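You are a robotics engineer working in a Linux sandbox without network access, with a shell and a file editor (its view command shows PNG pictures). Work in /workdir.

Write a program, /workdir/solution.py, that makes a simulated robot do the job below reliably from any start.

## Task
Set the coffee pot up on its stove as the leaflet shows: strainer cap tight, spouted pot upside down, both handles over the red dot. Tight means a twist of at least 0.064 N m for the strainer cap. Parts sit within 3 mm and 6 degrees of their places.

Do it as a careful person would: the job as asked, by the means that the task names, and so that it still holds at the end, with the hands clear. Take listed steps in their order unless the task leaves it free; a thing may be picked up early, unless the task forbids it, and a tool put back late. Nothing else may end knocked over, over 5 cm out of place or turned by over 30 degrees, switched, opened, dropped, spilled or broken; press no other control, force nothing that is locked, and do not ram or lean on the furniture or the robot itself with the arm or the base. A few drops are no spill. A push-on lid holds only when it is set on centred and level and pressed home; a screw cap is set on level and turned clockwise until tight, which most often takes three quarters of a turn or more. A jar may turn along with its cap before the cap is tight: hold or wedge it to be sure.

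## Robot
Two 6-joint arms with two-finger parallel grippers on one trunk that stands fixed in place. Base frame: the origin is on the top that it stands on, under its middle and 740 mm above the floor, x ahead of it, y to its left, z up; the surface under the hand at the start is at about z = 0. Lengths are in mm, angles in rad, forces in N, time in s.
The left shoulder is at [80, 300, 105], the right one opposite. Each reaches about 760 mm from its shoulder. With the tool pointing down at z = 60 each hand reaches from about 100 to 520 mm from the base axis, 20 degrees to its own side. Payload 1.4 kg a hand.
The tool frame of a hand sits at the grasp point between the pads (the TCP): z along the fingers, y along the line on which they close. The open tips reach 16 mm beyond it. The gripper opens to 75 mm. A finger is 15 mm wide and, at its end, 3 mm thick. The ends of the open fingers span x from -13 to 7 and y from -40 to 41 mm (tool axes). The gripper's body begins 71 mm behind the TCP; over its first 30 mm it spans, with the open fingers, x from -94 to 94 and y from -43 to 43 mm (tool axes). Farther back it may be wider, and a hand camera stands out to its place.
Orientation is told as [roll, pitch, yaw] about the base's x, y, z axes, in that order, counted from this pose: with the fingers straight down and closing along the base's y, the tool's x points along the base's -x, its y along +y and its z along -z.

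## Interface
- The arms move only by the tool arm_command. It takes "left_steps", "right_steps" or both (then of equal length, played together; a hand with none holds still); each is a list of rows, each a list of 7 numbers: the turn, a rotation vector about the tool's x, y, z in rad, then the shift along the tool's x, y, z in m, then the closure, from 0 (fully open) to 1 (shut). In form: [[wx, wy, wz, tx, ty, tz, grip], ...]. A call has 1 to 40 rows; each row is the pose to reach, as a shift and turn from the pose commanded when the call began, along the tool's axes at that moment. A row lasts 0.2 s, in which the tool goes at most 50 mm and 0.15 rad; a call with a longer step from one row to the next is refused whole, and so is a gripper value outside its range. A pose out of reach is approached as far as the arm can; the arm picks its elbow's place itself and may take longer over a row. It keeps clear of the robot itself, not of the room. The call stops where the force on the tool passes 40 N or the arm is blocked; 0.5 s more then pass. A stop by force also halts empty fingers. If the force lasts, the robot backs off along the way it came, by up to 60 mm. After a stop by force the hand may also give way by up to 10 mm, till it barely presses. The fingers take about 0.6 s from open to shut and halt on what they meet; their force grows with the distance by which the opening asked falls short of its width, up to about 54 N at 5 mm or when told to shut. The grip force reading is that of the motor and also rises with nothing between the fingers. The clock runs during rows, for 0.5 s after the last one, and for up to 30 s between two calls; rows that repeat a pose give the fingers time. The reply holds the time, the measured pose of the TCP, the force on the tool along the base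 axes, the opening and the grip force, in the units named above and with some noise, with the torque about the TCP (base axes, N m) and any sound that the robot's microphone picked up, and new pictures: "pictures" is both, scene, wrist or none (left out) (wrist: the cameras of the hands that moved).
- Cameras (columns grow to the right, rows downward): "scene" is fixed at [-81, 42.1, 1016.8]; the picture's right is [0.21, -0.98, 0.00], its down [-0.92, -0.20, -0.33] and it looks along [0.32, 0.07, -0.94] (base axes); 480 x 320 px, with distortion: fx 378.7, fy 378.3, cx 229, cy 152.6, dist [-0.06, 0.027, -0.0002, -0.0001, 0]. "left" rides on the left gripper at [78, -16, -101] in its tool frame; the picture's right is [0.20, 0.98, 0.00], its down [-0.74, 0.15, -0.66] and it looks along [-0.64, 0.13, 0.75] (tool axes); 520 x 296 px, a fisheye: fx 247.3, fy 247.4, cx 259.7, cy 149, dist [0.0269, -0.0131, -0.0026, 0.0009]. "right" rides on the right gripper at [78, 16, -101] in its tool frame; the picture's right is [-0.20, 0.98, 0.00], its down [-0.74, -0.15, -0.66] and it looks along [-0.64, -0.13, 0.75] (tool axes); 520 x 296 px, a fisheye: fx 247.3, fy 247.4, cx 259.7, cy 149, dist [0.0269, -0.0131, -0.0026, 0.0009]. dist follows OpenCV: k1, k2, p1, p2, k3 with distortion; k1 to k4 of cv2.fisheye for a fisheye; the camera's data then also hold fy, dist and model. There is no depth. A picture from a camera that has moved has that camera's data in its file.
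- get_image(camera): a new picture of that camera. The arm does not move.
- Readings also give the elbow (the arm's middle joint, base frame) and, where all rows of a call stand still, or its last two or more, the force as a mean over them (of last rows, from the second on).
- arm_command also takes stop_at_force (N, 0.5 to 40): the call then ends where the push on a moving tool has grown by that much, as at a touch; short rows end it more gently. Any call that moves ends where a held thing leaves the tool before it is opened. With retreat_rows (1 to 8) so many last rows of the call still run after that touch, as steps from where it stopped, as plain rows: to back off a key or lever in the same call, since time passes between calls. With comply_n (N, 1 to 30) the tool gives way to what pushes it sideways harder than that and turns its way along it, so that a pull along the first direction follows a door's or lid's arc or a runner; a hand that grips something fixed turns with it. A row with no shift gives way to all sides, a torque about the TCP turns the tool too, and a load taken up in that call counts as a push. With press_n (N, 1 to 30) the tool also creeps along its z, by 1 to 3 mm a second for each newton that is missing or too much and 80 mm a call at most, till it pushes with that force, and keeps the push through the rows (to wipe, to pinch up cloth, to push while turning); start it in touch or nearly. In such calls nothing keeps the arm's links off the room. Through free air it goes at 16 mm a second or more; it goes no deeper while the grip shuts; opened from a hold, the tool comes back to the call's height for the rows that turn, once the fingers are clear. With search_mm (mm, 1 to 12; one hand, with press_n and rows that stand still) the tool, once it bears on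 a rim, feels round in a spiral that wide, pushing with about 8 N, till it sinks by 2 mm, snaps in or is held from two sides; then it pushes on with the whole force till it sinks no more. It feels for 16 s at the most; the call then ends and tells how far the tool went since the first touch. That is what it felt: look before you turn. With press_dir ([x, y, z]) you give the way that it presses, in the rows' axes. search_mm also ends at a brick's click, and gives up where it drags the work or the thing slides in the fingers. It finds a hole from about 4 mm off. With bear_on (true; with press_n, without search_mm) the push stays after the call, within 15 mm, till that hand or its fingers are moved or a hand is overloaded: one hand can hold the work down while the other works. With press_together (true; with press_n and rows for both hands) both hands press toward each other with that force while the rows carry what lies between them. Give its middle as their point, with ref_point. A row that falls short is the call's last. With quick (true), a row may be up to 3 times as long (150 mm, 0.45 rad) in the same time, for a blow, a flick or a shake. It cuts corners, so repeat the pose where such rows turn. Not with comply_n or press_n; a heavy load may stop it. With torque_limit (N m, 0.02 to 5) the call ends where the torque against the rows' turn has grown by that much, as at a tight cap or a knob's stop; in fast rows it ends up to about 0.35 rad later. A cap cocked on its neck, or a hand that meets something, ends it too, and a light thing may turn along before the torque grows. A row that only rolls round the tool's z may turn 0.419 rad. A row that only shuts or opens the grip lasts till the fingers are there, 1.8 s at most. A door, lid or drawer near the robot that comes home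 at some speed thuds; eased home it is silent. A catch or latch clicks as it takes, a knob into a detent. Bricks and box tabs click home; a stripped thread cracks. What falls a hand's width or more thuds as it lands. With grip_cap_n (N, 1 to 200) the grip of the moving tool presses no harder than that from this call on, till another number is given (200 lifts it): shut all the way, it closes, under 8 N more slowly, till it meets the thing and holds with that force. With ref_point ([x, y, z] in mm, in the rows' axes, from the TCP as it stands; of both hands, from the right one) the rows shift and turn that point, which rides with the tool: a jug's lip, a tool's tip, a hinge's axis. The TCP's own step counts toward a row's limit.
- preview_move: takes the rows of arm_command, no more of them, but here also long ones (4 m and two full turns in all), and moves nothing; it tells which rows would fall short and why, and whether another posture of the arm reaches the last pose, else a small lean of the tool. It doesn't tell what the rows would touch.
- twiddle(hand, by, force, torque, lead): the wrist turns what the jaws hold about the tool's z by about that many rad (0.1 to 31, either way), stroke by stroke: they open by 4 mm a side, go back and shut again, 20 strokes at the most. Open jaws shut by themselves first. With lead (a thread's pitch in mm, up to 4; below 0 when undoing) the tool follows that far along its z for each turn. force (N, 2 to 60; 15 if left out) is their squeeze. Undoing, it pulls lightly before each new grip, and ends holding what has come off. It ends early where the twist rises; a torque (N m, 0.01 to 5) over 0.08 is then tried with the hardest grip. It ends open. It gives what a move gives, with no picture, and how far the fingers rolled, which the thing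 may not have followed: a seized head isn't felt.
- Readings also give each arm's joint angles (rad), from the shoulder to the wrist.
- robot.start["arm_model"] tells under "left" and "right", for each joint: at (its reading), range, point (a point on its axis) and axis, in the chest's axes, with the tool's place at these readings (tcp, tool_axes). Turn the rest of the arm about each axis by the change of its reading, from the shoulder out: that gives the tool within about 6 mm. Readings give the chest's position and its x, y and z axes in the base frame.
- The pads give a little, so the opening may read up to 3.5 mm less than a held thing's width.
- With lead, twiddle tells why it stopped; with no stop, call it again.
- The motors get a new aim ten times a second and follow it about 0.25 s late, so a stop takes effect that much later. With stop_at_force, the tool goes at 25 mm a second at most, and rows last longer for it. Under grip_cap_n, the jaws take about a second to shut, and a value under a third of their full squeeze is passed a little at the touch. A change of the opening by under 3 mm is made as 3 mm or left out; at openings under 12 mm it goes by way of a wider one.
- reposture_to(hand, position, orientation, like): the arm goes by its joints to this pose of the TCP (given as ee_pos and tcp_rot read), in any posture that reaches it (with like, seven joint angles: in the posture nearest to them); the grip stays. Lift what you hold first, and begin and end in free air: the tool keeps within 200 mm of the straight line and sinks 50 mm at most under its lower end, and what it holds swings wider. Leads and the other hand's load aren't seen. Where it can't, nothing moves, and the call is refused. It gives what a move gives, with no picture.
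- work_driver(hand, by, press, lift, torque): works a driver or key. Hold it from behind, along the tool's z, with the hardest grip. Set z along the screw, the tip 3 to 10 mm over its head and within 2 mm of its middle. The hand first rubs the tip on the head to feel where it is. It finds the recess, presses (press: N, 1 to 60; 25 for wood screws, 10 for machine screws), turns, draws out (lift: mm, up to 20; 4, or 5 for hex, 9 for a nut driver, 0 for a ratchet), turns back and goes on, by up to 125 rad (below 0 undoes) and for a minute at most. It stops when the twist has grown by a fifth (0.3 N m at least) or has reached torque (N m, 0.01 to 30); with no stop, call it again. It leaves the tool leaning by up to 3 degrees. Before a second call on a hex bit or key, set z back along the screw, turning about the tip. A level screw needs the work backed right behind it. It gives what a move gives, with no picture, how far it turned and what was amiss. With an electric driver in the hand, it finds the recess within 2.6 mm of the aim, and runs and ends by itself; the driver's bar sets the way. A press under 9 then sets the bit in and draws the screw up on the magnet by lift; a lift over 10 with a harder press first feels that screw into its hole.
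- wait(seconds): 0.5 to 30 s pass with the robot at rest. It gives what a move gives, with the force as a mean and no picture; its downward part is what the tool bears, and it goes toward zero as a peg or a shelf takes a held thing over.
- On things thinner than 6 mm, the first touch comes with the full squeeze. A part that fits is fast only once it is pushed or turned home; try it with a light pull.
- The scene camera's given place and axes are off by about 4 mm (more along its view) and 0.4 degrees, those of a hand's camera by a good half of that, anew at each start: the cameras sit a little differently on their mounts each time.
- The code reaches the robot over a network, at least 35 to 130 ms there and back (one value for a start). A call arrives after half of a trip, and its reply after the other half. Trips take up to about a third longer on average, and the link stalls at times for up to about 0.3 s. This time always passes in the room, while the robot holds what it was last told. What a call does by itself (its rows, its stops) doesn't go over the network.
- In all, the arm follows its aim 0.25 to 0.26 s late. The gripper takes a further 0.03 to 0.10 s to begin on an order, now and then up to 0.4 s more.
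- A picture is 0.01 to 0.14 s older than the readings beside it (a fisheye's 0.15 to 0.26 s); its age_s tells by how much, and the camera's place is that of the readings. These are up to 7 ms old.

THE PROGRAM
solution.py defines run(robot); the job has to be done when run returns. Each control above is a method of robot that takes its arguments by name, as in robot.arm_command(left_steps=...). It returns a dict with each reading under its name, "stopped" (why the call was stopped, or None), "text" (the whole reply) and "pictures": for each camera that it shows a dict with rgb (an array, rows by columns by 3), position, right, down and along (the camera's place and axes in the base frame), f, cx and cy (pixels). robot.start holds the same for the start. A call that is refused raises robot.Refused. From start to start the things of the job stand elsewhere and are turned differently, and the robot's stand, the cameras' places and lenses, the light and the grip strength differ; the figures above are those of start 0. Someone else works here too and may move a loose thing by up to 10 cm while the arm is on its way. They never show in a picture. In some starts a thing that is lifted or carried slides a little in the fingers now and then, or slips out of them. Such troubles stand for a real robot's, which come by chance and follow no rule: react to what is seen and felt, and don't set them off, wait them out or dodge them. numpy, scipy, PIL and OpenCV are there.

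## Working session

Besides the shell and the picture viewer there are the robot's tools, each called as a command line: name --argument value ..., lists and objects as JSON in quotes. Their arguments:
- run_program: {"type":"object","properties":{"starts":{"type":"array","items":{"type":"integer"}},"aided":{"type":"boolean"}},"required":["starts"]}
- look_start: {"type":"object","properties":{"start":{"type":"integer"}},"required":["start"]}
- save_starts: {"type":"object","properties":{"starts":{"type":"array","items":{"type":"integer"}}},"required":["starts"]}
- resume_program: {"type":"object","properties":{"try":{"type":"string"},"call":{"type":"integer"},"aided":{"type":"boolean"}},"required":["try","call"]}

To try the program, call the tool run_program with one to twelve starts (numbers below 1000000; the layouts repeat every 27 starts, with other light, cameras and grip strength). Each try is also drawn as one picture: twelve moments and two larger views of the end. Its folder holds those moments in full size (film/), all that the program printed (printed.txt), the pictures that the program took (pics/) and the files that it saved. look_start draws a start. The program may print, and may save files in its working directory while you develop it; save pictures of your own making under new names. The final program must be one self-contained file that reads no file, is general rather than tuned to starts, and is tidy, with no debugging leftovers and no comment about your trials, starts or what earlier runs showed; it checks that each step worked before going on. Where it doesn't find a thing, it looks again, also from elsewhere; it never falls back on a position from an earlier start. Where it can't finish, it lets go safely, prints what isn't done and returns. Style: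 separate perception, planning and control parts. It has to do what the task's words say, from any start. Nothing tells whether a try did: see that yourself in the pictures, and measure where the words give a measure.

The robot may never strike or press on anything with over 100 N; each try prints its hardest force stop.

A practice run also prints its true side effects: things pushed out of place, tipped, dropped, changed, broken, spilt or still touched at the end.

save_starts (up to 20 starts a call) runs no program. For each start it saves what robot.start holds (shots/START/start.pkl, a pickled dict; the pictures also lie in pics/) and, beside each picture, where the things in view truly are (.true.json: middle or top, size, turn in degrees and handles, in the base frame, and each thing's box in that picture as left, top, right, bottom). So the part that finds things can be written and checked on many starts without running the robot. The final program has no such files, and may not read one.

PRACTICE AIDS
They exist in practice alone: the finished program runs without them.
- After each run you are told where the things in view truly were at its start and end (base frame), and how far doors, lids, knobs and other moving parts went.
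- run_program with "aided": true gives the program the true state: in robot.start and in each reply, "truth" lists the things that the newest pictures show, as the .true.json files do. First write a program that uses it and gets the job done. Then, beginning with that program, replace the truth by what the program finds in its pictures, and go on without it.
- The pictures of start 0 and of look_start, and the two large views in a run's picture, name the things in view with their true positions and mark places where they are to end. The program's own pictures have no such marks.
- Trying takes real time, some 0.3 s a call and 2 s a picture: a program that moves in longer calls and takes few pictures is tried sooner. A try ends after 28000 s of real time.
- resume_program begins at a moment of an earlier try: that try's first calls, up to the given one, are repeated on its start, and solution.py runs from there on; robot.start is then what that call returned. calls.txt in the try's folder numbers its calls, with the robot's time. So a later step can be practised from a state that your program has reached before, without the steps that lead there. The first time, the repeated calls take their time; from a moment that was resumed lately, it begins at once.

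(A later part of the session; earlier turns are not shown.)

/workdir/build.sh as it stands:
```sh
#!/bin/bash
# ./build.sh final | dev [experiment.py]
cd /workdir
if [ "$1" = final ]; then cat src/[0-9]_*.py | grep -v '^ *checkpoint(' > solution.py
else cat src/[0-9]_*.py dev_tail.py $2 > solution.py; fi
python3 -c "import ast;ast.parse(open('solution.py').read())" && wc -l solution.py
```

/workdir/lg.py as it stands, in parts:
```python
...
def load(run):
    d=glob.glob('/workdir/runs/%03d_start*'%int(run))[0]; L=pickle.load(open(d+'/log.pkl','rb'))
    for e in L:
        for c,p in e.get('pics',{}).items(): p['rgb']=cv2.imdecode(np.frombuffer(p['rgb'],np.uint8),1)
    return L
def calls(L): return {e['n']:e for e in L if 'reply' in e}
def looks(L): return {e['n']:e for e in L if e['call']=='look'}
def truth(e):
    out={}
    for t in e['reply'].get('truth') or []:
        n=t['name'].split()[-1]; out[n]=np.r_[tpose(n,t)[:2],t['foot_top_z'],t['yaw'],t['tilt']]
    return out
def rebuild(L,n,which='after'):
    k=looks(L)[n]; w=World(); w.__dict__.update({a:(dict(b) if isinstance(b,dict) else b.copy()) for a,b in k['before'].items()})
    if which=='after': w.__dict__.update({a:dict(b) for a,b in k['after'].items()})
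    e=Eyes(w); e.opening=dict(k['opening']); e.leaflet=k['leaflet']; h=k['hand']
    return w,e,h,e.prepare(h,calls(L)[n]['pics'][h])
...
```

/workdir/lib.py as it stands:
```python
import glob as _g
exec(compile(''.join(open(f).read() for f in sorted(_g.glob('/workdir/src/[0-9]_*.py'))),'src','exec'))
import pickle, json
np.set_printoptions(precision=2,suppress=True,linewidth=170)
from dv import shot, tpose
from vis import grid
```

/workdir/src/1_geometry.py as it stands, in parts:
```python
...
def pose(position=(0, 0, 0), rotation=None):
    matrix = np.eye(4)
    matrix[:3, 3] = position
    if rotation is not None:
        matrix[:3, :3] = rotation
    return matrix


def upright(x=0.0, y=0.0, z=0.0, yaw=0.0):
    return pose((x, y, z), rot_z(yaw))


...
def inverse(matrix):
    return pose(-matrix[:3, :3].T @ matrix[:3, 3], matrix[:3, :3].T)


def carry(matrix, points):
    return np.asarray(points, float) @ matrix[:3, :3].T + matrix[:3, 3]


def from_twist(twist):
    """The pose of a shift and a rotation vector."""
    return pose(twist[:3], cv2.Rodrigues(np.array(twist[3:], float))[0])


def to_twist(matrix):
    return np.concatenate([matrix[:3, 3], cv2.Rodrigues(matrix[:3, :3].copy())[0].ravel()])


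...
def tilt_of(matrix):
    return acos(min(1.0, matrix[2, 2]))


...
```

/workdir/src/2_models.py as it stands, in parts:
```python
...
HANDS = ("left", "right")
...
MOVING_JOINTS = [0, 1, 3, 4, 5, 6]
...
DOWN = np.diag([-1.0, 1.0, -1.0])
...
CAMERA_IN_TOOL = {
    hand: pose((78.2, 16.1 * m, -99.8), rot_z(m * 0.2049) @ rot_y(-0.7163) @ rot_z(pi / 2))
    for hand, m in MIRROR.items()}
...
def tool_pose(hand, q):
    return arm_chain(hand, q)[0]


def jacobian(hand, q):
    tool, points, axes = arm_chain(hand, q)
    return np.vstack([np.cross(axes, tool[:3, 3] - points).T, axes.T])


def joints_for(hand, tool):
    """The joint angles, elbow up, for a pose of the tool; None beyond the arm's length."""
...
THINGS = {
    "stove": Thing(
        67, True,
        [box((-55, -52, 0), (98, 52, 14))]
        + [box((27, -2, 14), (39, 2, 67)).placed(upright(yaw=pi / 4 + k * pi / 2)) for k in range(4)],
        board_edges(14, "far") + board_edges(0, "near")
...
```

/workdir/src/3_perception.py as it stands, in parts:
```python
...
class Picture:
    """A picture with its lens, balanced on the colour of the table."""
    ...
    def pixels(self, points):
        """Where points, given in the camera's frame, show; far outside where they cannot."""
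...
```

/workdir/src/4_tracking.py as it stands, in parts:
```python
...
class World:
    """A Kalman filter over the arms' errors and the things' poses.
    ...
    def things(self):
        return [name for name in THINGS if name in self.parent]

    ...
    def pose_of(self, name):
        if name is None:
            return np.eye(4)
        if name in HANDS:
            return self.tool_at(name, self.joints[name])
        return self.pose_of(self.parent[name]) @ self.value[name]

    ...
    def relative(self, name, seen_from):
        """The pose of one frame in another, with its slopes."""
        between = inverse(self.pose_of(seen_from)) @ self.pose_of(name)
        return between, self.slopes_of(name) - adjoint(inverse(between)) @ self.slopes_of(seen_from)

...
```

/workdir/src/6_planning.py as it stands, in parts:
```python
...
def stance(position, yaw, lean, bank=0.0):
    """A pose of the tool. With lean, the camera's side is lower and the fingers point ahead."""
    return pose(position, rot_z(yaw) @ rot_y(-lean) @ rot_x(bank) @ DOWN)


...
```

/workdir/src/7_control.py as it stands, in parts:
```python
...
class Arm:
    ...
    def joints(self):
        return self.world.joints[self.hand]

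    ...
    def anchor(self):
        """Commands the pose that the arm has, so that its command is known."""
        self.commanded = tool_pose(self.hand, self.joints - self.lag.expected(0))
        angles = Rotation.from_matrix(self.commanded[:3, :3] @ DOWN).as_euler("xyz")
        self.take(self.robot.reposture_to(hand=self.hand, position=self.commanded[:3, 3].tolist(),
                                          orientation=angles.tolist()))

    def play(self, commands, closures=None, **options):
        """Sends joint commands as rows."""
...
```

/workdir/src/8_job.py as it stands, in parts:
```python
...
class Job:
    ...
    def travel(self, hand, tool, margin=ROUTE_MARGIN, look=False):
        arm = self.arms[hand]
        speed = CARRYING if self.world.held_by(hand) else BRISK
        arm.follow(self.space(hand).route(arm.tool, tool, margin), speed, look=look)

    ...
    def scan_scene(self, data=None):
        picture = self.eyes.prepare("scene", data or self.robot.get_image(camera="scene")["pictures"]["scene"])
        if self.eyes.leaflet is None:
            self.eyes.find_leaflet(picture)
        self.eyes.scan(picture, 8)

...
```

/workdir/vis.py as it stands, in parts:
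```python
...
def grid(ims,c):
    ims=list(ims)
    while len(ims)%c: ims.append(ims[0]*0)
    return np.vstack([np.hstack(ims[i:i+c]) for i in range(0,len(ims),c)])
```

View /workdir/v/a.png

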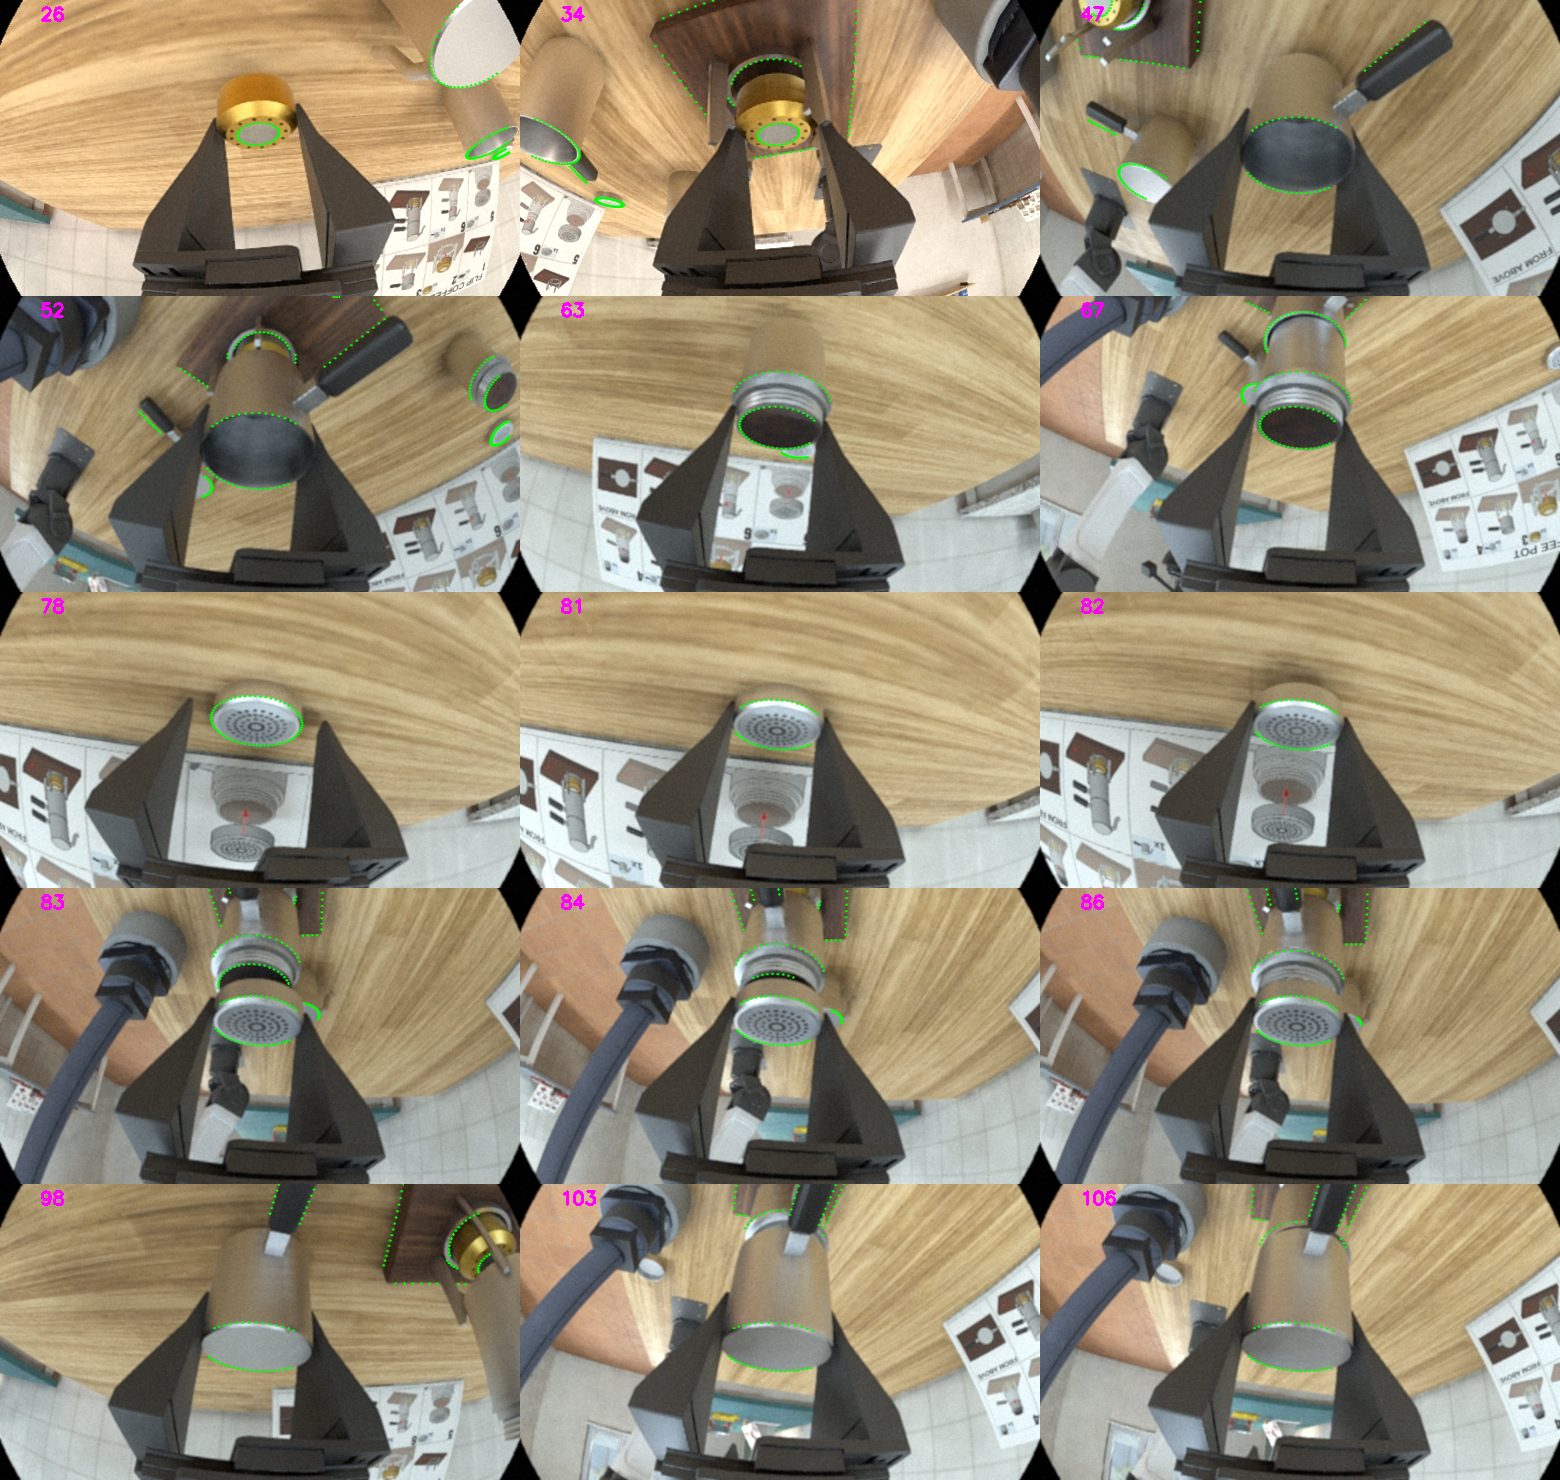

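```bash
cd /workdir && cat > t_err.py <<'EOF'
from lg import *
L=load(sys.argv[1]); C=calls(L); a,b=int(sys.argv[2]),int(sys.argv[3])
for n,k in looks(L).items():
    if not a<=n<=b: continue
    w=World(); w.__dict__.update(k['after']); T=truth(C[n]); out='%3d'%n
    if 'stove' not in T: continue
    S=upright(*T['stove'][:2],0,radians(T['stove'][4])); Se=w.pose_of('stove')
    for name in w.things():
        if name=='stove' or name not in T or (w.parent[name] is None): continue
        h=THINGS[name].height/2
        e=carry(inverse(Se)@w.pose_of(name),[0,0,h]); t=carry(inverse(S),[*T[name][:2],T[name][2:4].mean()])
        out+=' | %s %5.1f %5.1f %5.1f t%.1f/%d'%(name[:3],*(e-t),np.degrees(tilt_of(w.pose_of(name))),T[name][5])
    print(out)
EOF
python3 t_err.py 10 25 110
cat > t_v.py <<'EOF'
from lg import *
L=load(10); ims=[]
for n in (11,76,77,78,81,83,86,57):
    w,e,h,p=rebuild(L,n); g=np.linspace(-32,32,384); P=np.stack(np.meshgrid(g,g,[12.7]),-1)[:,:,0]
    uv=p.pixels(carry(w.relative('cap',(h,'camera'))[0],P)).astype(np.float32)
    im=cv2.remap(calls(L)[n]['pics'][h]['rgb'][...,::-1],uv[...,0],uv[...,1],cv2.INTER_CUBIC); cv2.drawMarker(im,(192,192),(0,255,0),0,10); cv2.circle(im,(192,192),int(25.4*6),(0,255,0),1); ims.append(im)
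cv2.imwrite('v/a.png',grid(ims,4))
EOF
python3 t_v.py
```

```text
 25 | bur  -1.3  -2.7   0.1 t0.4/0
 26 | bur  -2.2  -3.2   0.7 t0.6/1
 27 | bur  -0.2  -0.6  -0.6 t0.8/2
 28 | bur   0.2   0.1  -0.7 t0.7/1
 29 | bur   0.1  -0.5  -0.8 t0.4/1
 30 | bur   1.3  -0.3  -0.5 t0.0/1
 31 | bur   0.2  -0.4  -0.5 t0.2/1
 32 | bur   0.7  -0.7  -0.6 t0.3/1
 33 | bur   0.4  -0.6  -0.9 t0.3/1
 34 | bur   0.7  -0.6  -0.6 t0.2/1
 35 | bur   1.0  -0.6  -1.3 t0.3/1
 38 | bur  -0.3  -0.5  -1.1 t0.8/0
 41 | bur  -0.3  -0.5  -1.1 t0.8/0
 42 | bur  -0.7  -0.3  -0.5 t0.8/0
 43 | bur  -0.7  -0.3  -0.5 t0.8/0
 46 | bur  -0.7  -0.3  -0.5 t0.8/0 | boi  -1.2  -1.9  -0.4 t0.4/0
 47 | bur  -0.7  -0.3  -0.5 t0.8/0 | boi  -1.0  -1.6  -1.2 t0.3/1
 48 | bur  -0.7  -0.3  -0.5 t0.8/0 | boi   0.0  -0.9  -1.3 t0.5/1
 49 | bur  -0.7  -0.3  -0.5 t0.8/0 | boi   0.4  -1.1  -1.0 t0.4/0
 50 | bur  -0.7  -0.3  -0.5 t0.8/0 | boi   0.1  -0.9  -1.9 t0.4/0
 51 | bur  -0.7  -0.3  -0.5 t0.8/0 | boi  -0.3  -0.6  -1.9 t0.2/1
 52 | bur  -0.7  -0.3  -0.5 t0.8/0 | boi  -0.3  -0.8  -1.7 t0.3/1
 53 | bur  -0.7  -0.3  -0.5 t0.8/0 | boi  -0.8  -0.9  -1.5 t0.1/1
 56 | bur  -0.7  -0.3  -0.5 t0.8/0 | boi  -0.7   0.0  -1.2 t0.5/0
 57 | bur  -0.7  -0.3  -0.5 t0.8/0 | boi  -0.7  -0.0  -1.2 t0.5/0
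 58 | bur  -0.7  -0.3  -0.5 t0.8/0 | boi  -0.8  -0.0  -1.2 t0.5/0
 59 | bur  -0.7  -0.3  -0.5 t0.8/0 | boi  -0.8  -0.0  -1.1 t0.4/0
 62 | bur  -0.7  -0.3  -0.5 t0.8/0 | boi  -0.8  -0.0  -1.1 t0.4/0 | bas   1.0  -0.6   0.3 t0.5/0
 63 | bur  -0.7  -0.3  -0.5 t0.8/0 | boi  -0.8  -0.0  -1.1 t0.4/0 | bas   1.9  -0.6   0.3 t0.6/0
 64 | bur  -0.7  -0.3  -0.5 t0.8/0 | boi  -0.8  -0.1  -1.2 t0.4/0 | bas  -1.3  -1.8   0.8 t0.3/1
 65 | bur  -0.7  -0.3  -0.5 t0.8/0 | boi  -0.7  -0.0  -0.9 t0.3/0 | bas  -0.7  -2.2   0.5 t0.2/1
 66 | bur  -0.7  -0.3  -0.5 t0.8/0 | boi  -0.5   0.1  -0.7 t0.2/0 | bas  -0.6  -1.5   0.8 t0.2/1
 67 | bur  -0.7  -0.3  -0.5 t0.8/0 | boi  -0.4   0.2  -0.5 t0.2/0 | bas  -0.8  -1.4   0.1 t0.2/1
 68 | bur  -0.7  -0.3  -0.5 t0.8/0 | boi  -0.4  -0.3  -0.4 t0.2/1 | bas  -0.3  -1.8   0.6 t0.2/1
 69 | bur  -0.7  -0.3  -0.5 t0.8/0 | boi  -0.4  -0.2  -0.3 t0.3/1 | bas  -2.0  -1.4   1.1 t0.3/1
 70 | bur  -0.7  -0.3  -0.5 t0.8/0 | boi  -0.4  -0.2  -0.3 t0.3/2 | bas  -3.2  -2.4   1.9 t0.5/1
 71 | bur  -0.7  -0.3  -0.5 t0.8/0 | boi  -0.3  -0.2  -0.2 t0.4/0 | bas  -2.1  -2.3   1.2 t0.6/0
 72 | bur  -0.7  -0.3  -0.5 t0.8/0 | boi  -0.4  -0.2  -0.3 t0.4/0 | bas  -1.4  -1.1   0.7 t0.4/0
 75 | bur  -0.7  -0.3  -0.5 t0.8/0 | boi  -0.3  -0.1  -0.1 t0.3/0 | bas  -0.3  -0.8   0.8 t1.2/0
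 76 | bur  -0.7  -0.3  -0.5 t0.8/0 | boi  -0.3  -0.1  -0.1 t0.3/0 | bas  -0.3  -0.8   0.9 t1.2/0
 77 | bur  -0.7  -0.3  -0.5 t0.8/0 | boi  -0.3  -0.1  -0.0 t0.3/0 | bas  -0.2  -0.8   1.0 t1.2/0
 78 | bur  -0.7  -0.3  -0.5 t0.8/0 | boi  -0.3  -0.1   0.1 t0.3/0 | bas  -0.2  -0.8   1.1 t1.2/0
 81 | bur  -0.7  -0.3  -0.5 t0.8/0 | boi  -0.3  -0.1   0.1 t0.3/0 | bas  -0.2  -0.8   1.1 t1.2/0 | cap   1.6   4.1  -0.2 t0.8/0
 82 | bur  -0.7  -0.3  -0.5 t0.8/0 | boi  -0.3  -0.1   0.1 t0.3/0 | bas  -0.2  -0.8   1.1 t1.2/0 | cap   0.8   3.0   0.0 t0.5/1
 83 | bur  -0.7  -0.3  -0.5 t0.8/0 | boi  -0.3  -0.0   0.1 t0.2/0 | bas  -0.0  -0.5   1.5 t1.1/0 | cap   2.1  -1.0  -0.4 t0.5/1
 84 | bur  -0.7  -0.3  -0.5 t0.8/0 | boi  -0.3   0.0   0.2 t0.2/0 | bas  -0.1  -0.4   1.5 t1.1/0 | cap   2.4  -0.8  -0.8 t0.1/1
 85 | bur  -0.7  -0.3  -0.5 t0.8/0 | boi  -0.3   0.0   0.1 t0.2/0 | bas  -0.1  -0.3   1.5 t1.1/0 | cap   1.8  -0.1  -1.1 t0.1/2
 86 | bur  -0.7  -0.3  -0.5 t0.8/0 | boi  -0.3   0.0   0.1 t0.2/0 | bas  -0.2  -0.3   1.5 t1.1/0 | cap   2.0  -0.4  -0.9 t0.0/2
 87 | bur  -0.7  -0.3  -0.5 t0.8/0 | boi  -0.3   0.0   0.1 t0.2/0 | bas  -0.2  -0.2   1.5 t1.0/0 | cap   1.7  -0.2  -1.7 t0.8/1
 88 | bur  -0.7  -0.3  -0.5 t0.8/0 | boi  -0.3   0.0   0.1 t0.2/0 | bas  -0.2  -0.2   1.5 t1.0/0 | cap   1.5  -1.2  -1.8 t1.7/0
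 91 | bur  -0.7  -0.3  -0.5 t0.8/0 | boi   0.1   2.5   0.1 t0.2/0 | bas   0.2   2.8   1.5 t1.0/0 | cap 174.4 -178.0 132.2 t1.6/180
 92 | bur  -0.7  -0.3  -0.5 t0.8/0 | boi  -0.0   2.5   0.1 t0.1/0 | bas   0.1   2.8   1.5 t1.0/0 | cap 174.4 -178.0 132.1 t1.6/180
 93 | bur  -0.7  -0.3  -0.5 t0.8/0 | boi  -0.0   2.5   0.1 t0.1/0 | bas   0.1   2.7   1.5 t1.0/0 | cap 174.4 -178.0 132.2 t1.6/180
 94 | bur  -0.7  -0.3  -0.5 t0.8/0 | boi  -0.0   2.5   0.1 t0.1/0 | bas   0.1   2.8   1.5 t1.0/0 | cap 174.5 -178.0 132.2 t1.6/180
 97 | bur  -0.7  -0.3  -0.5 t0.8/0 | boi  -0.0   2.5   0.1 t0.1/0 | bas   0.1   2.8   1.5 t1.0/0 | cap 174.5 -178.0 132.2 t1.6/180 | pot  -1.6  -2.0  -0.0 t0.9/0
 98 | bur  -0.7  -0.3  -0.5 t0.8/0 | boi  -0.0   2.5   0.1 t0.1/0 | bas   0.1   2.8   1.5 t1.0/0 | cap 174.5 -178.0 132.2 t1.6/180 | pot  -1.5  -1.4   0.4 t0.7/1
100 | bur  -0.7  -0.3  -0.5 t0.8/0 | boi  -0.0   2.5   0.1 t0.1/0 | bas   0.1   2.8   1.5 t1.0/0 | cap 174.5 -178.0 132.2 t1.6/180 | pot   0.2  -0.3  -0.3 t0.4/1
101 | bur  -0.7  -0.3  -0.5 t0.8/0 | boi  -0.0   2.5   0.1 t0.1/0 | bas   0.1   2.8   1.5 t1.0/0 | cap 174.5 -178.0 132.2 t1.6/180 | pot   0.5  -1.1   0.2 t0.4/1
102 | bur  -0.7  -0.3  -0.5 t0.8/0 | boi  -0.0   2.5   0.1 t0.1/0 | bas   0.1   2.8   1.5 t1.0/0 | cap 174.5 -178.0 132.2 t1.6/180 | pot  -0.1  -0.6  -0.3 t0.4/2
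103 | bur  -0.7  -0.3  -0.5 t0.8/0 | boi  -0.0   2.5   0.1 t0.1/0 | bas   0.1   2.8   1.4 t1.0/0 | cap 174.5 -178.0 132.2 t1.6/180 | pot  -0.5   0.0  -0.8 t0.2/2
104 | bur  -0.7  -0.3  -0.5 t0.8/0 | boi  -0.0   2.5   0.1 t0.1/0 | bas   0.1   2.8   1.4 t1.0/0 | cap 174.5 -178.0 132.2 t1.6/180 | pot  -1.2  -0.2  -1.3 t0.0/1
105 | bur  -0.7  -0.3  -0.5 t0.8/0 | boi  -0.1   2.5   0.1 t0.1/0 | bas   0.1   2.8   1.4 t1.0/0 | cap 174.4 -178.0 132.2 t1.6/180 | pot  -0.6  -0.7  -1.3 t0.2/1
106 | bur  -0.7  -0.3  -0.5 t0.8/0 | boi   0.9   2.3  -0.4 t0.1/1 | bas   1.0   2.6   0.9 t1.0/1 | cap 174.4 -178.0 132.2 t1.6/180 | pot  -1.2  -0.3  -1.4 t0.9/1
109 | bur  -0.7  -0.3  -0.5 t0.8/0 | boi  -0.1   2.5   0.1 t0.1/0 | bas  -0.1   1.8   1.4 t1.0/0 | cap 174.4 -178.0 132.2 t1.6/180 | pot  -1.2  -0.2   0.4 t1.6/0
```

View /workdir/v/a.png

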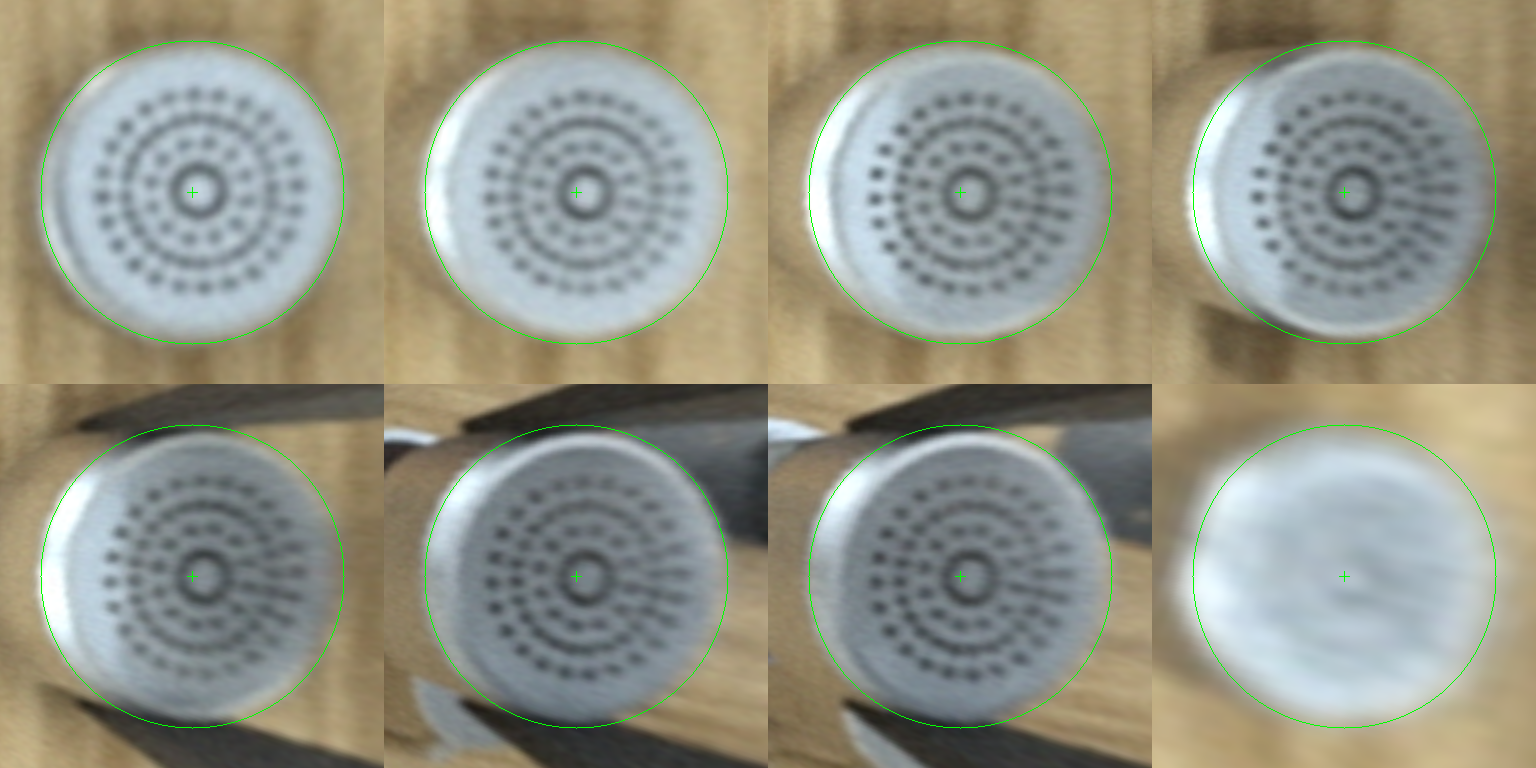

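```bash
cd /workdir && cat > t_lag.py <<'EOF'
from lg import *
def moves(L):
    last={}
    for e in L:
        if 'reply' not in e or 'left_ee_pos' not in e['reply']: continue
        r=e['reply']; Q={}
        for h in HANDS:
            q=np.array(r[h+'_joint angles'])[MOVING_JOINTS]; Q[h]=q+np.linalg.pinv(jacobian(h,q)[:3])@(r[h+'_ee_pos']-tool_pose(h,q)[:3,3])
            if h in e.get('pics',{}): Q[h]=joints_for(h,Picture(e['pics'][h]).pose@inverse(CAMERA_IN_TOOL[h]))
            rows=e['args'].get(h+'_steps')
            if rows and h in last:
                cm=np.array([joints_for(h,e['cmd'][h]@from_twist(np.r_[np.array(x[3:6])*1000,x[:3]])) for x in rows])
                yield e,h,last[h],Q[h],cm,q
        last=Q
if __name__=='__main__':
    L=load(sys.argv[1]); j=int(sys.argv[2]); np.set_printoptions(precision=1)
    for e,h,q0,q1,cm,qr in moves(L):
        if h[0]!=sys.argv[3]: continue
        print('%3d %-8s'%(e['n'],e['where'][:8]),'w%2.0f'%e['reply'][h+'_gripper_width'],' | '.join('q%5.2f d%7.1f lag%6.1f sl%6.1f'%(q1[j],(q1-q0)[j]*1e3,(q1-cm[-2])[j]*1e3,(q1-cm[-1])[j]*1e3) for j in range(j,j+3)),(qr-q1)*1e3 if len(sys.argv)>4 else '')
EOF
python3 t_lag.py 10 0 l x| head -75
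```

```text
  2 travel<p w75 q-0.51 d -515.3 lag  -1.1 sl  -6.1 | q-0.27 d -718.2 lag   4.2 sl  -3.8 | q 1.60 d  320.1 lag  17.6 sl   5.6 [ 0.1 -0.1  0.4  0.4 -0.1  0. ]
  6 travel<v w75 q 1.20 d 1705.5 lag  -4.6 sl  -1.3 | q-0.07 d  198.1 lag -12.4 sl  -5.4 | q 1.85 d  243.8 lag  -2.9 sl   9.5 [-2.6  1.1 -0.3 -0.2  0.3 -2. ]
  7 travel<v w75 q 1.14 d  -59.8 lag   4.8 sl   1.8 | q-0.04 d   29.9 lag  12.6 sl   4.9 | q 1.81 d  -36.4 lag -10.2 sl   0.8 [-1.8  0.3  1.1  0.9 -0.6 -1.2]
  8 travel<v w75 q 1.21 d   70.5 lag  -0.8 sl  -4.6 | q-0.07 d  -28.8 lag  12.0 sl   2.3 | q 1.83 d   25.7 lag  -9.5 sl   1.7 [-0.3  0.1 -0.6 -0.2  1.  -0.2]
  9 travel<v w75 q 0.85 d -359.0 lag  10.5 sl   6.8 | q 0.07 d  141.5 lag -10.6 sl  -0.9 | q 1.74 d  -99.2 lag  -1.4 sl   9.8 [-1.3  1.6 -0.4  0.6  0.3 -0.2]
 10 travel<v w75 q 0.28 d -573.0 lag   7.6 sl   3.8 | q-0.14 d -211.6 lag   3.9 sl  -6.2 | q 1.89 d  150.0 lag  -9.7 sl   1.4 [-0.3  0.2 -0.4 -1.1  0.7  0.1]
 11 travel<v w75 q 0.03 d -248.2 lag   8.2 sl   4.4 | q 0.52 d  663.2 lag  -9.3 sl  -0.3 | q 1.24 d -643.0 lag  -1.0 sl -12.2 [-0.1 -0.   0.7 -0.9  0.7  0.7]
 12 travel<p w75 q-0.49 d -515.4 lag  -6.5 sl -10.3 | q-0.24 d -758.9 lag   7.9 sl  -0.5 | q 1.58 d  341.1 lag  10.8 sl   2.2 [ 0.3 -0.1 -0.4 -0.3 -0.3  0.1]
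 41 travel<p w75 q 0.87 d 1355.0 lag  -7.0 sl  -3.4 | q 0.33 d  569.3 lag -12.1 sl  -3.5 | q 1.43 d -155.7 lag   4.4 sl  -4.4 [-1.4  1.3  0.5 -0.9 -0.3  0.8]
 42 pick<run w75 q 0.88 d    9.2 lag  -2.7 sl   0.7 | q 0.35 d   21.1 lag  -9.0 sl  -0.2 | q 1.55 d  125.3 lag -10.1 sl  -1.4 [ 0.4  1.2 -0.8  0.9  0.2  1.3]
 43 pick<run w75 q 0.88 d    2.3 lag  -3.5 sl  -0.6 | q 0.38 d   30.0 lag -12.4 sl  -3.9 | q 1.66 d  105.9 lag -10.1 sl  -1.6 [-0.9  0.1 -0.7  0.6 -0.   0.9]
 44 pick<run w75 q 0.88 d   -1.2 lag   2.5 sl  -0.4 | q 0.38 d    0.0 lag -12.1 sl  -3.3 | q 1.66 d    5.3 lag  -8.4 sl  -0.1 [ 0.3  0.1 -0.9 -1.  -0.1 -0. ]
 45 pick<run w62 q 0.88 d    0.2 lag  -0.7 sl  -0.7 | q 0.38 d    0.1 lag  -2.9 sl  -2.9 | q 1.66 d   -0.1 lag  -1.7 sl  -1.7 [ 0.2  0.1 -0.8 -0.8 -0.1 -0. ]
 46 pick<run w55 q 0.88 d    0.9 lag   0.1 sl   0.1 | q 0.38 d   -0.4 lag  -3.4 sl  -3.4 | q 1.67 d    1.4 lag  -0.2 sl  -0.2 [-0.7  0.5 -2.2  0.  -0.4 -1.3]
 47 pick<run w55 q 0.88 d   -0.9 lag   2.5 sl  -0.8 | q 0.38 d   -5.1 lag  18.0 sl   9.1 | q 1.60 d  -68.6 lag  14.5 sl   6.7 [-0.8  2.6 -1.6  1.1  0.7 -0.2]
 48 travel<p w55 q 1.14 d  258.8 lag  -8.1 sl  -4.9 | q-0.03 d -401.6 lag  18.2 sl   7.7 | q 1.82 d  221.8 lag  -8.2 sl   0.4 [-1.6 -0.8  0.6  0.4  0.7 -1.2]
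 49 put_on<r w55 q 1.15 d    5.8 lag  -6.4 sl  -2.7 | q-0.03 d   -7.6 lag  11.9 sl   1.3 | q 1.85 d   28.7 lag  -4.9 sl   3.9 [-0.5 -0.2 -0.1 -0.9  1.7 -0.1]
 50 put_on<r w55 q 1.15 d   -0.3 lag   1.7 sl  -1.4 | q-0.03 d    1.3 lag -10.2 sl  -0.2 | q 1.86 d   17.6 lag  -0.7 sl   7.7 [-0.1  0.5 -0.7 -0.9  0.9  0.5]
 51 put_on<r w55 q 1.14 d   -1.7 lag   5.2 sl   1.2 | q-0.02 d    7.8 lag  -7.1 sl   4.6 | q 1.86 d    0.2 lag  -4.2 sl   3.3 [-2.4  0.7 -0.8  1.5  0.6 -2.5]
 52 put_on<r w55 q 1.14 d    1.1 lag   7.1 sl   2.6 | q-0.02 d   -0.3 lag  16.6 sl   5.9 | q 1.89 d   21.4 lag  -8.2 sl  -0.1 [-1.5 -0.   0.7 -0.2 -0.8 -0.8]
 53 put_on<r w55 q 1.14 d   -1.8 lag   4.9 sl   0.4 | q-0.02 d   -0.3 lag  14.6 sl   3.9 | q 1.92 d   31.0 lag  -7.1 sl   1.0 [-1.7  0.3  0.7  0.4  1.4 -1.4]
 54 put_on<r w62 q 1.14 d    1.3 lag  -0.7 sl  -0.7 | q-0.02 d    0.3 lag   3.6 sl   3.6 | q 1.92 d    0.2 lag   4.1 sl   4.1 [-1.  -0.1  0.5  0.5  0.7 -0.2]
 55 put_on<r w62 q 1.14 d   -1.1 lag   3.9 sl  -0.6 | q-0.02 d    2.2 lag  -6.1 sl   4.6 | q 1.76 d -162.4 lag   9.3 sl   1.2 [ 0.1  0.7  0.9  0.  -0.   0. ]
 56 put_on<r w75 q 1.14 d    0.9 lag   0.1 sl   0.1 | q-0.02 d   -0.7 lag   3.8 sl   3.8 | q 1.76 d   -0.0 lag   1.8 sl   1.8 [-2.8 -0.6  0.9  0.1  1.  -0.5]
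 57 travel<p w75 q 0.32 d -824.7 lag   3.9 sl  -0.6 | q-0.47 d -451.6 lag   5.2 sl  -5.4 | q 2.12 d  363.6 lag  -1.4 sl   6.1 [-1.1  3.  -1.7 -1.   0.3 -0.6]
 58 pick<run w75 q 0.29 d  -26.2 lag   3.7 sl  -0.8 | q-0.40 d   70.1 lag -12.1 sl  -2.0 | q 2.27 d  155.4 lag  -3.8 sl   3.6 [-1.9  0.8 -0.1  0.2  1.1 -1.2]
 59 pick<run w75 q 0.29 d   -4.8 lag  11.2 sl   6.7 | q-0.35 d   54.8 lag  -1.7 sl   8.1 | q 2.33 d   57.2 lag  -6.7 sl   0.7 [-2.1  0.  -1.3  0.3 -0.4 -1.6]
 60 pick<run w75 q 0.28 d   -6.6 lag   8.8 sl   3.7 | q-0.36 d  -11.0 lag   9.3 sl   0.8 | q 2.33 d    0.6 lag  -6.6 sl   1.1 [ 1.5  0.   0.1  0.  -1.2  0.3]
 61 pick<run w53 q 0.28 d    1.3 lag   4.2 sl   4.2 | q-0.36 d   -0.3 lag   2.4 sl   2.4 | q 2.33 d   -0.2 lag   0.9 sl   0.9 [ 0.2  0.3  0.3 -0.1 -0.2  0.1]
 62 pick<run w49 q 0.29 d    4.2 lag   7.1 sl   7.1 | q-0.36 d   -1.1 lag   1.6 sl   1.6 | q 2.33 d    0.9 lag   2.0 sl   2.0 [-1.   1.4 -0.6  1.  -0.4 -1.5]
 63 pick<run w49 q 0.28 d   -4.5 lag  -1.5 sl  -1.5 | q-0.38 d  -18.5 lag   1.5 sl  -5.6 | q 2.25 d  -85.6 lag  16.5 sl   8.8 [-1.5  0.9 -1.  -0.4 -0.  -1.9]
 64 travel<p w49 q 1.16 d  876.1 lag  -9.2 sl  -3.8 | q-0.22 d  162.3 lag  14.2 sl   7.4 | q 1.70 d -542.5 lag -14.4 sl  -5.5 [-1.6  1.6 -1.5 -0.8 -0.  -2.4]
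 65 put_on<r w49 q 1.17 d   11.3 lag  -4.4 sl   1.8 | q-0.24 d  -21.9 lag  10.5 sl   3.5 | q 1.75 d   48.5 lag  -7.9 sl   2.4 [-0.9  2.5 -1.  -0.1  0.3 -1. ]
 66 put_on<r w49 q 1.16 d   -7.6 lag   4.0 sl  -1.4 | q-0.24 d   -5.0 lag   9.9 sl   2.8 | q 1.77 d   15.8 lag  -8.9 sl   1.1 [-1.3  0.5 -0.8  1.8  0.9 -1.5]
 67 put_on<r w49 q 1.16 d   -3.3 lag   0.2 sl  -4.8 | q-0.24 d    1.8 lag  -1.0 sl   5.8 | q 1.78 d    9.3 lag  -8.6 sl   1.2 [-2.  -0.3 -1.1 -0.2 -0.7 -0.5]
 68 put_on<r w49 q 1.16 d    4.6 lag  -6.4 sl  -2.7 | q-0.25 d   -9.9 lag   8.6 sl   2.4 | q 1.80 d   26.1 lag -10.9 sl  -1.2 [-1.6  2.6 -1.3 -0.5  0.1  0.2]
 69 put_on<r w49 q 1.17 d    7.4 lag   3.8 sl   3.8 | q-0.26 d   -6.7 lag  12.0 sl   5.8 | q 1.86 d   57.9 lag  -8.7 sl   1.0 [-2.   1.3 -0.2  1.4 -0.2 -0.2]
 70 put_on<r w49 q 1.17 d   -0.4 lag   4.3 sl   0.6 | q-0.27 d  -12.3 lag   8.3 sl   2.1 | q 1.92 d   55.5 lag  -8.5 sl   1.2 [-1.6  0.6  0.3  0.3  0.2 -0.9]
 71 put_on<r w49 q 1.17 d    1.3 lag   4.4 sl   0.8 | q-0.28 d   -9.5 lag   5.4 sl  -0.8 | q 1.97 d   52.3 lag  -8.5 sl   1.2 [-0.9  2.1 -1.   0.9  0.3  0. ]
 72 put_on<r w49 q 1.17 d    1.9 lag   5.8 sl   2.2 | q-0.28 d   -0.9 lag  -3.2 sl   3.0 | q 2.01 d   38.0 lag -19.0 sl  -9.3 [-0.9  3.  -0.9 -0.5  0.2 -1.3]
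 73 put_on<r w53 q 1.18 d    2.3 lag  -1.1 sl  -1.1 | q-0.28 d    2.1 lag   7.6 sl   7.6 | q 2.01 d   -1.7 lag  -1.5 sl  -1.5 [-0.1  0.9  0.8 -0.2  0.1 -0. ]
 74 put_on<r w53 q 1.17 d   -2.3 lag  -0.5 sl  -4.2 | q-0.27 d    5.7 lag  -7.2 sl  -1.0 | q 1.90 d -102.2 lag  12.6 sl   2.9 [-0.8  0.2 -0.  -0.2  0.6 -0.1]
 75 put_on<r w75 q 1.17 d    0.9 lag  -3.2 sl  -3.2 | q-0.27 d    0.3 lag   0.2 sl   0.2 | q 1.90 d   -1.3 lag   0.8 sl   0.8 [-1.7 -0.1  1.2 -1.4  0.4 -1.2]
 76 travel<p w75 q 0.03 d-1147.9 lag  13.4 sl   9.8 | q 0.15 d  423.2 lag -15.1 sl  -8.5 | q 1.81 d  -87.9 lag   2.8 sl  13.1 [-0.7  2.6 -1.9  0.8 -0.6  0.3]
 77 pick<run w75 q 0.01 d  -16.4 lag   4.5 sl   0.7 | q 0.27 d  124.5 lag -11.9 sl  -5.2 | q 1.86 d   43.5 lag  -5.8 sl   3.8 [-0.3  2.1 -1.4 -0.4  0.3  0.1]
 78 pick<run w75 q 0.01 d    0.9 lag  -4.0 sl  -0.6 | q 0.33 d   54.3 lag -13.9 sl  -7.3 | q 1.88 d   16.8 lag  -7.8 sl   2.3 [-1.2  1.8 -2.2 -0.5 -0.9 -0.9]
 79 pick<run w75 q 0.01 d    2.1 lag  -4.7 sl   0.0 | q 0.33 d    5.3 lag -11.7 sl  -5.0 | q 1.88 d    5.9 lag  -5.0 sl   5.5 [-1.3 -0.5 -0.1  0.2  0.6 -0.2]
 80 pick<run w57 q 0.01 d   -1.2 lag  -1.4 sl  -1.4 | q 0.33 d   -0.1 lag  -5.2 sl  -5.2 | q 1.88 d   -0.2 lag   3.2 sl   3.2 [-0.  -0.4  0.1  0.3  0.  -0. ]
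 81 pick<run w49 q 0.01 d   -0.8 lag  -0.9 sl  -0.9 | q 0.33 d   -1.1 lag  -6.2 sl  -6.2 | q 1.88 d    1.4 lag   4.8 sl   4.8 [-1.3  0.7 -1.4  0.7  0.9 -0.3]
 82 pick<run w49 q 0.01 d    1.8 lag   1.5 sl   1.5 | q 0.31 d  -20.3 lag  13.6 sl   7.0 | q 1.82 d  -63.8 lag  11.8 sl   1.9 [-1.1  2.  -1.6  1.1  0.8  0.4]
 83 travel<p w49 q 1.11 d 1094.3 lag  -5.7 sl  -1.0 | q-0.23 d -540.1 lag   4.8 sl  -3.3 | q 1.86 d   44.8 lag  -2.7 sl   6.6 [-0.4  3.1 -1.4 -1.4  0.2 -1. ]
 84 put_on<r w49 q 1.11 d   -0.2 lag  -7.4 sl  -2.8 | q-0.23 d   -6.2 lag   2.7 sl  -5.3 | q 1.89 d   26.5 lag  -0.6 sl   8.0 [-0.2  0.3  0.2 -0.2  0.3  0.4]
 85 put_on<r w49 q 1.11 d    3.2 lag   1.2 sl   1.2 | q-0.23 d    7.7 lag  -6.6 sl   0.9 | q 1.90 d    5.6 lag  -8.0 sl   0.1 [-0.4  1.6 -1.4 -0.2 -0.2  1. ]
 86 put_on<r w49 q 1.11 d   -1.7 lag   3.1 sl  -1.8 | q-0.23 d   -2.0 lag   7.8 sl   2.6 | q 1.91 d   15.5 lag  -4.4 sl   5.2 [-0.7  1.6 -1.9 -0.6  0.4 -0.5]
 87 put_on<r w49 q 1.11 d    0.7 lag   4.7 sl  -0.5 | q-0.24 d  -12.4 lag   0.5 sl  -6.3 | q 1.92 d   12.4 lag -15.3 sl  -5.9 [-1.4  0.  -1.4  1.4  0.9 -0.2]
 88 put_on<r w49 q 1.11 d   -3.1 lag   1.7 sl  -3.5 | q-0.25 d  -13.6 lag -24.9 sl -18.1 | q 1.93 d   11.5 lag -29.0 sl -19.6 [ 0.8  1.6 -0.8 -0.4 -0.4 -0.5]
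 89 put_on<r w57 q 1.11 d   -1.1 lag  -3.1 sl  -3.1 | q-0.25 d    0.2 lag   1.6 sl   1.6 | q 1.93 d   -0.9 lag   2.7 sl   2.7 [-0.2 -0.6  0.1  0.7  0.1  0.1]
 90 put_on<r w57 q 1.10 d   -0.5 lag   4.2 sl  -1.0 | q-0.24 d   17.4 lag  -2.3 sl   4.6 | q 1.83 d -105.7 lag   6.4 sl  -3.1 [ 0.3  1.   0.7 -0.4 -0.2 -0. ]
 91 put_on<r w75 q 1.10 d   -0.9 lag  -2.1 sl  -2.1 | q-0.24 d   -1.6 lag   2.5 sl   2.5 | q 1.83 d    1.3 lag   0.1 sl   0.1 [-0.7  1.6 -0.6 -0.8  0.6  0.5]
 92 travel<p w75 q 1.33 d  227.8 lag  -2.7 sl   2.6 | q 0.31 d  547.1 lag -11.4 sl  -4.9 | q 1.47 d -360.5 lag  11.9 sl   4.0 [-1.5  0.5  0.9  0.2 -0.3 -1.6]
 93 pick<run w75 q 1.30 d  -30.0 lag   9.1 sl   4.0 | q 0.34 d   28.6 lag -13.5 sl  -6.8 | q 1.56 d   89.0 lag  -5.8 sl   2.2 [-1.5 -0.1  1.   0.1  0.1 -1.5]
 94 pick<run w75 q 1.26 d  -38.7 lag   7.3 sl   1.7 | q 0.39 d   53.1 lag -10.5 sl  -3.7 | q 1.64 d   83.1 lag -14.3 sl  -5.8 [-0.8  0.8  0.8 -2.1 -0.3 -0.7]
 95 pick<run w75 q 1.26 d   -0.7 lag  -6.5 sl  -1.1 | q 0.39 d    0.0 lag   8.6 sl   2.0 | q 1.65 d    8.9 lag -15.9 sl  -6.5 [-0.1  0.8 -1.1 -1.5  0.   0.2]
 96 pick<run w62 q 1.26 d    0.8 lag   0.8 sl   0.8 | q 0.39 d   -0.3 lag  -1.7 sl  -1.7 | q 1.65 d    0.1 lag  -3.9 sl  -3.9 [ 1.1  1.1 -1.1 -1.7 -0.5  0.3]
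 97 pick<run w55 q 1.26 d   -0.0 lag   0.0 sl   0.0 | q 0.39 d    0.5 lag  -0.8 sl  -0.8 | q 1.65 d   -0.2 lag  -4.2 sl  -4.2 [-0.9  0.6 -1.  -0.1 -0.   1.1]
 98 pick<run w55 q 1.26 d    0.0 lag   7.4 sl   1.2 | q 0.38 d   -8.8 lag  17.1 sl   7.9 | q 1.58 d  -65.0 lag  16.6 sl   6.4 [-0.9  0.4  0.  -0.2  0.2 -0.8]
 99 travel<p w55 q 1.39 d  126.4 lag  -5.6 sl   0.5 | q 0.09 d -294.4 lag  17.0 sl   7.5 | q 1.41 d -170.4 lag  -2.7 sl   8.6 [-0.3 -0.3  0.4  0.6  0.2 -0.1]
100 travel<p w55 q 1.15 d -241.0 lag   5.3 sl  -0.8 | q-0.22 d -304.5 lag  16.8 sl   7.2 | q 1.73 d  312.2 lag -11.3 sl  -0.5 [-1.3  1.2 -0.8  0.3 -0.5 -1.1]
101 put_on<r w55 q 1.15 d   -2.9 lag   3.9 sl  -2.0 | q-0.24 d  -19.6 lag   5.6 sl  -4.0 | q 1.77 d   46.0 lag  -4.3 sl   6.7 [-0.5  0.8 -0.8  0.3 -0.5 -0.9]
102 put_on<r w55 q 1.15 d    3.1 lag  -5.9 sl  -0.2 | q-0.22 d   15.4 lag   0.8 sl   9.3 | q 1.78 d   10.5 lag  -7.9 sl   2.4 [-1.5  1.5  0.6 -0.2 -0.4 -1. ]
103 put_on<r w55 q 1.15 d    3.2 lag   8.5 sl   2.9 | q-0.23 d   -7.8 lag  12.8 sl   7.2 | q 1.79 d    7.4 lag  -9.3 sl   1.1 [-1.7  0.3  0.3  0.1  0.9 -0.9]
104 put_on<r w55 q 1.15 d   -3.1 lag   7.6 sl   0.8 | q-0.24 d   -7.5 lag  12.3 sl   6.1 | q 1.82 d   25.6 lag -11.7 sl  -0.9 [-1.6  0.7  0.6  0.4 -0.6 -0.5]
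105 put_on<r w55 q 1.15 d   -2.8 lag  -2.8 sl  -2.8 | q-0.25 d  -10.5 lag   7.2 sl   1.0 | q 1.85 d   35.8 lag  -5.3 sl   5.5 [ 1.2  1.2 -0.1  0.3 -0.2 -0.4]
106 put_on<r w55 q 1.16 d   10.2 lag   0.2 sl   7.0 | q-0.25 d   -5.6 lag  -6.0 sl   0.3 | q 1.87 d   14.7 lag -19.6 sl  -8.8 [-0.9  1.8 -2.8  1.9  0.1 -0.4]
107 put_on<r w62 q 1.16 d    1.3 lag   1.1 sl   1.1 | q-0.25 d    1.8 lag   8.7 sl   8.7 | q 1.86 d   -2.9 lag  -0.8 sl  -0.8 [-0.3 -0.   0.   0.1  0.2 -0. ]
```

```bash
cd /workdir && cat > t_mount.py <<'EOF'
from lg import *
for run in sys.argv[1:]:
  L=load(run)
  for h in HANDS:
    E=[]
    for e in L:
        if h in e.get('pics',{}) and h+'_ee_pos' in e['reply']:
            r=e['reply']; t=pose(r[h+'_ee_pos'],Rotation.from_euler('xyz',r[h+'_tcp_rot']).as_matrix()@DOWN); c=Picture(e['pics'][h]).pose@inverse(CAMERA_IN_TOOL[h]); f=tool_pose(h,np.array(r[h+'_joint angles'])[MOVING_JOINTS])
            E.append(np.r_[to_twist(inverse(t)@c),to_twist(inverse(t)@f),to_twist(inverse(f)@c)]*np.tile([1,1,1,1e3,1e3,1e3],3))
    np.set_printoptions(precision=2); print(h,'cam-read | fk-read | cam-fk\n',np.mean(E,0),'\n',np.std(E,0))
EOF
python3 t_mount.py 10
cat > e1.py <<'EOF'
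def experiment(robot):
    job=Job(robot); job.scan_scene(robot.start["pictures"]["scene"]); a=job.arms['left']; a.anchor()
    job.travel('left', stance((300,200,170),-0.3,0.35)); q0=a.joints.copy()
    for rep in range(2):
        for k in list(range(0,24))+list(range(24,0,-1)):
            a.play([q0+0.003*k*np.array([1,-1,1,-1,1,1])]*2)
    for rep in range(6):
        a.play([q0+0.03*np.array([1,-1,1,-1,1,1])*k for k in (1,2,3,3)]); a.play([q0+0.03*np.array([1,-1,1,-1,1,1])*k for k in (2,1,.3,0,0,0)])
EOF
./build.sh dev e1.py
```

```text
left cam-read | fk-read | cam-fk
 [ 0.18 -0.26 -0.1   0.4  -0.3   0.18  0.04  0.08  0.05 -0.1   0.18 -0.31  0.14 -0.34 -0.14  0.51 -0.48  0.49] 
 [0.19 0.15 0.14 0.77 0.65 0.58 0.22 0.23 0.21 1.03 1.1  0.97 0.25 0.23 0.22 0.71 0.96 0.82]
right cam-read | fk-read | cam-fk
 [-0.35  0.22 -0.35 -0.05  0.34 -0.71 -0.01  0.03  0.07 -0.2  -0.2   0.07 -0.34  0.2  -0.42  0.15  0.54 -0.79] 
 [0.15 0.36 0.14 0.67 0.71 0.71 0.24 0.21 0.26 0.84 1.04 0.92 0.24 0.38 0.24 0.75 0.81 0.59]
1580 solution.py
```

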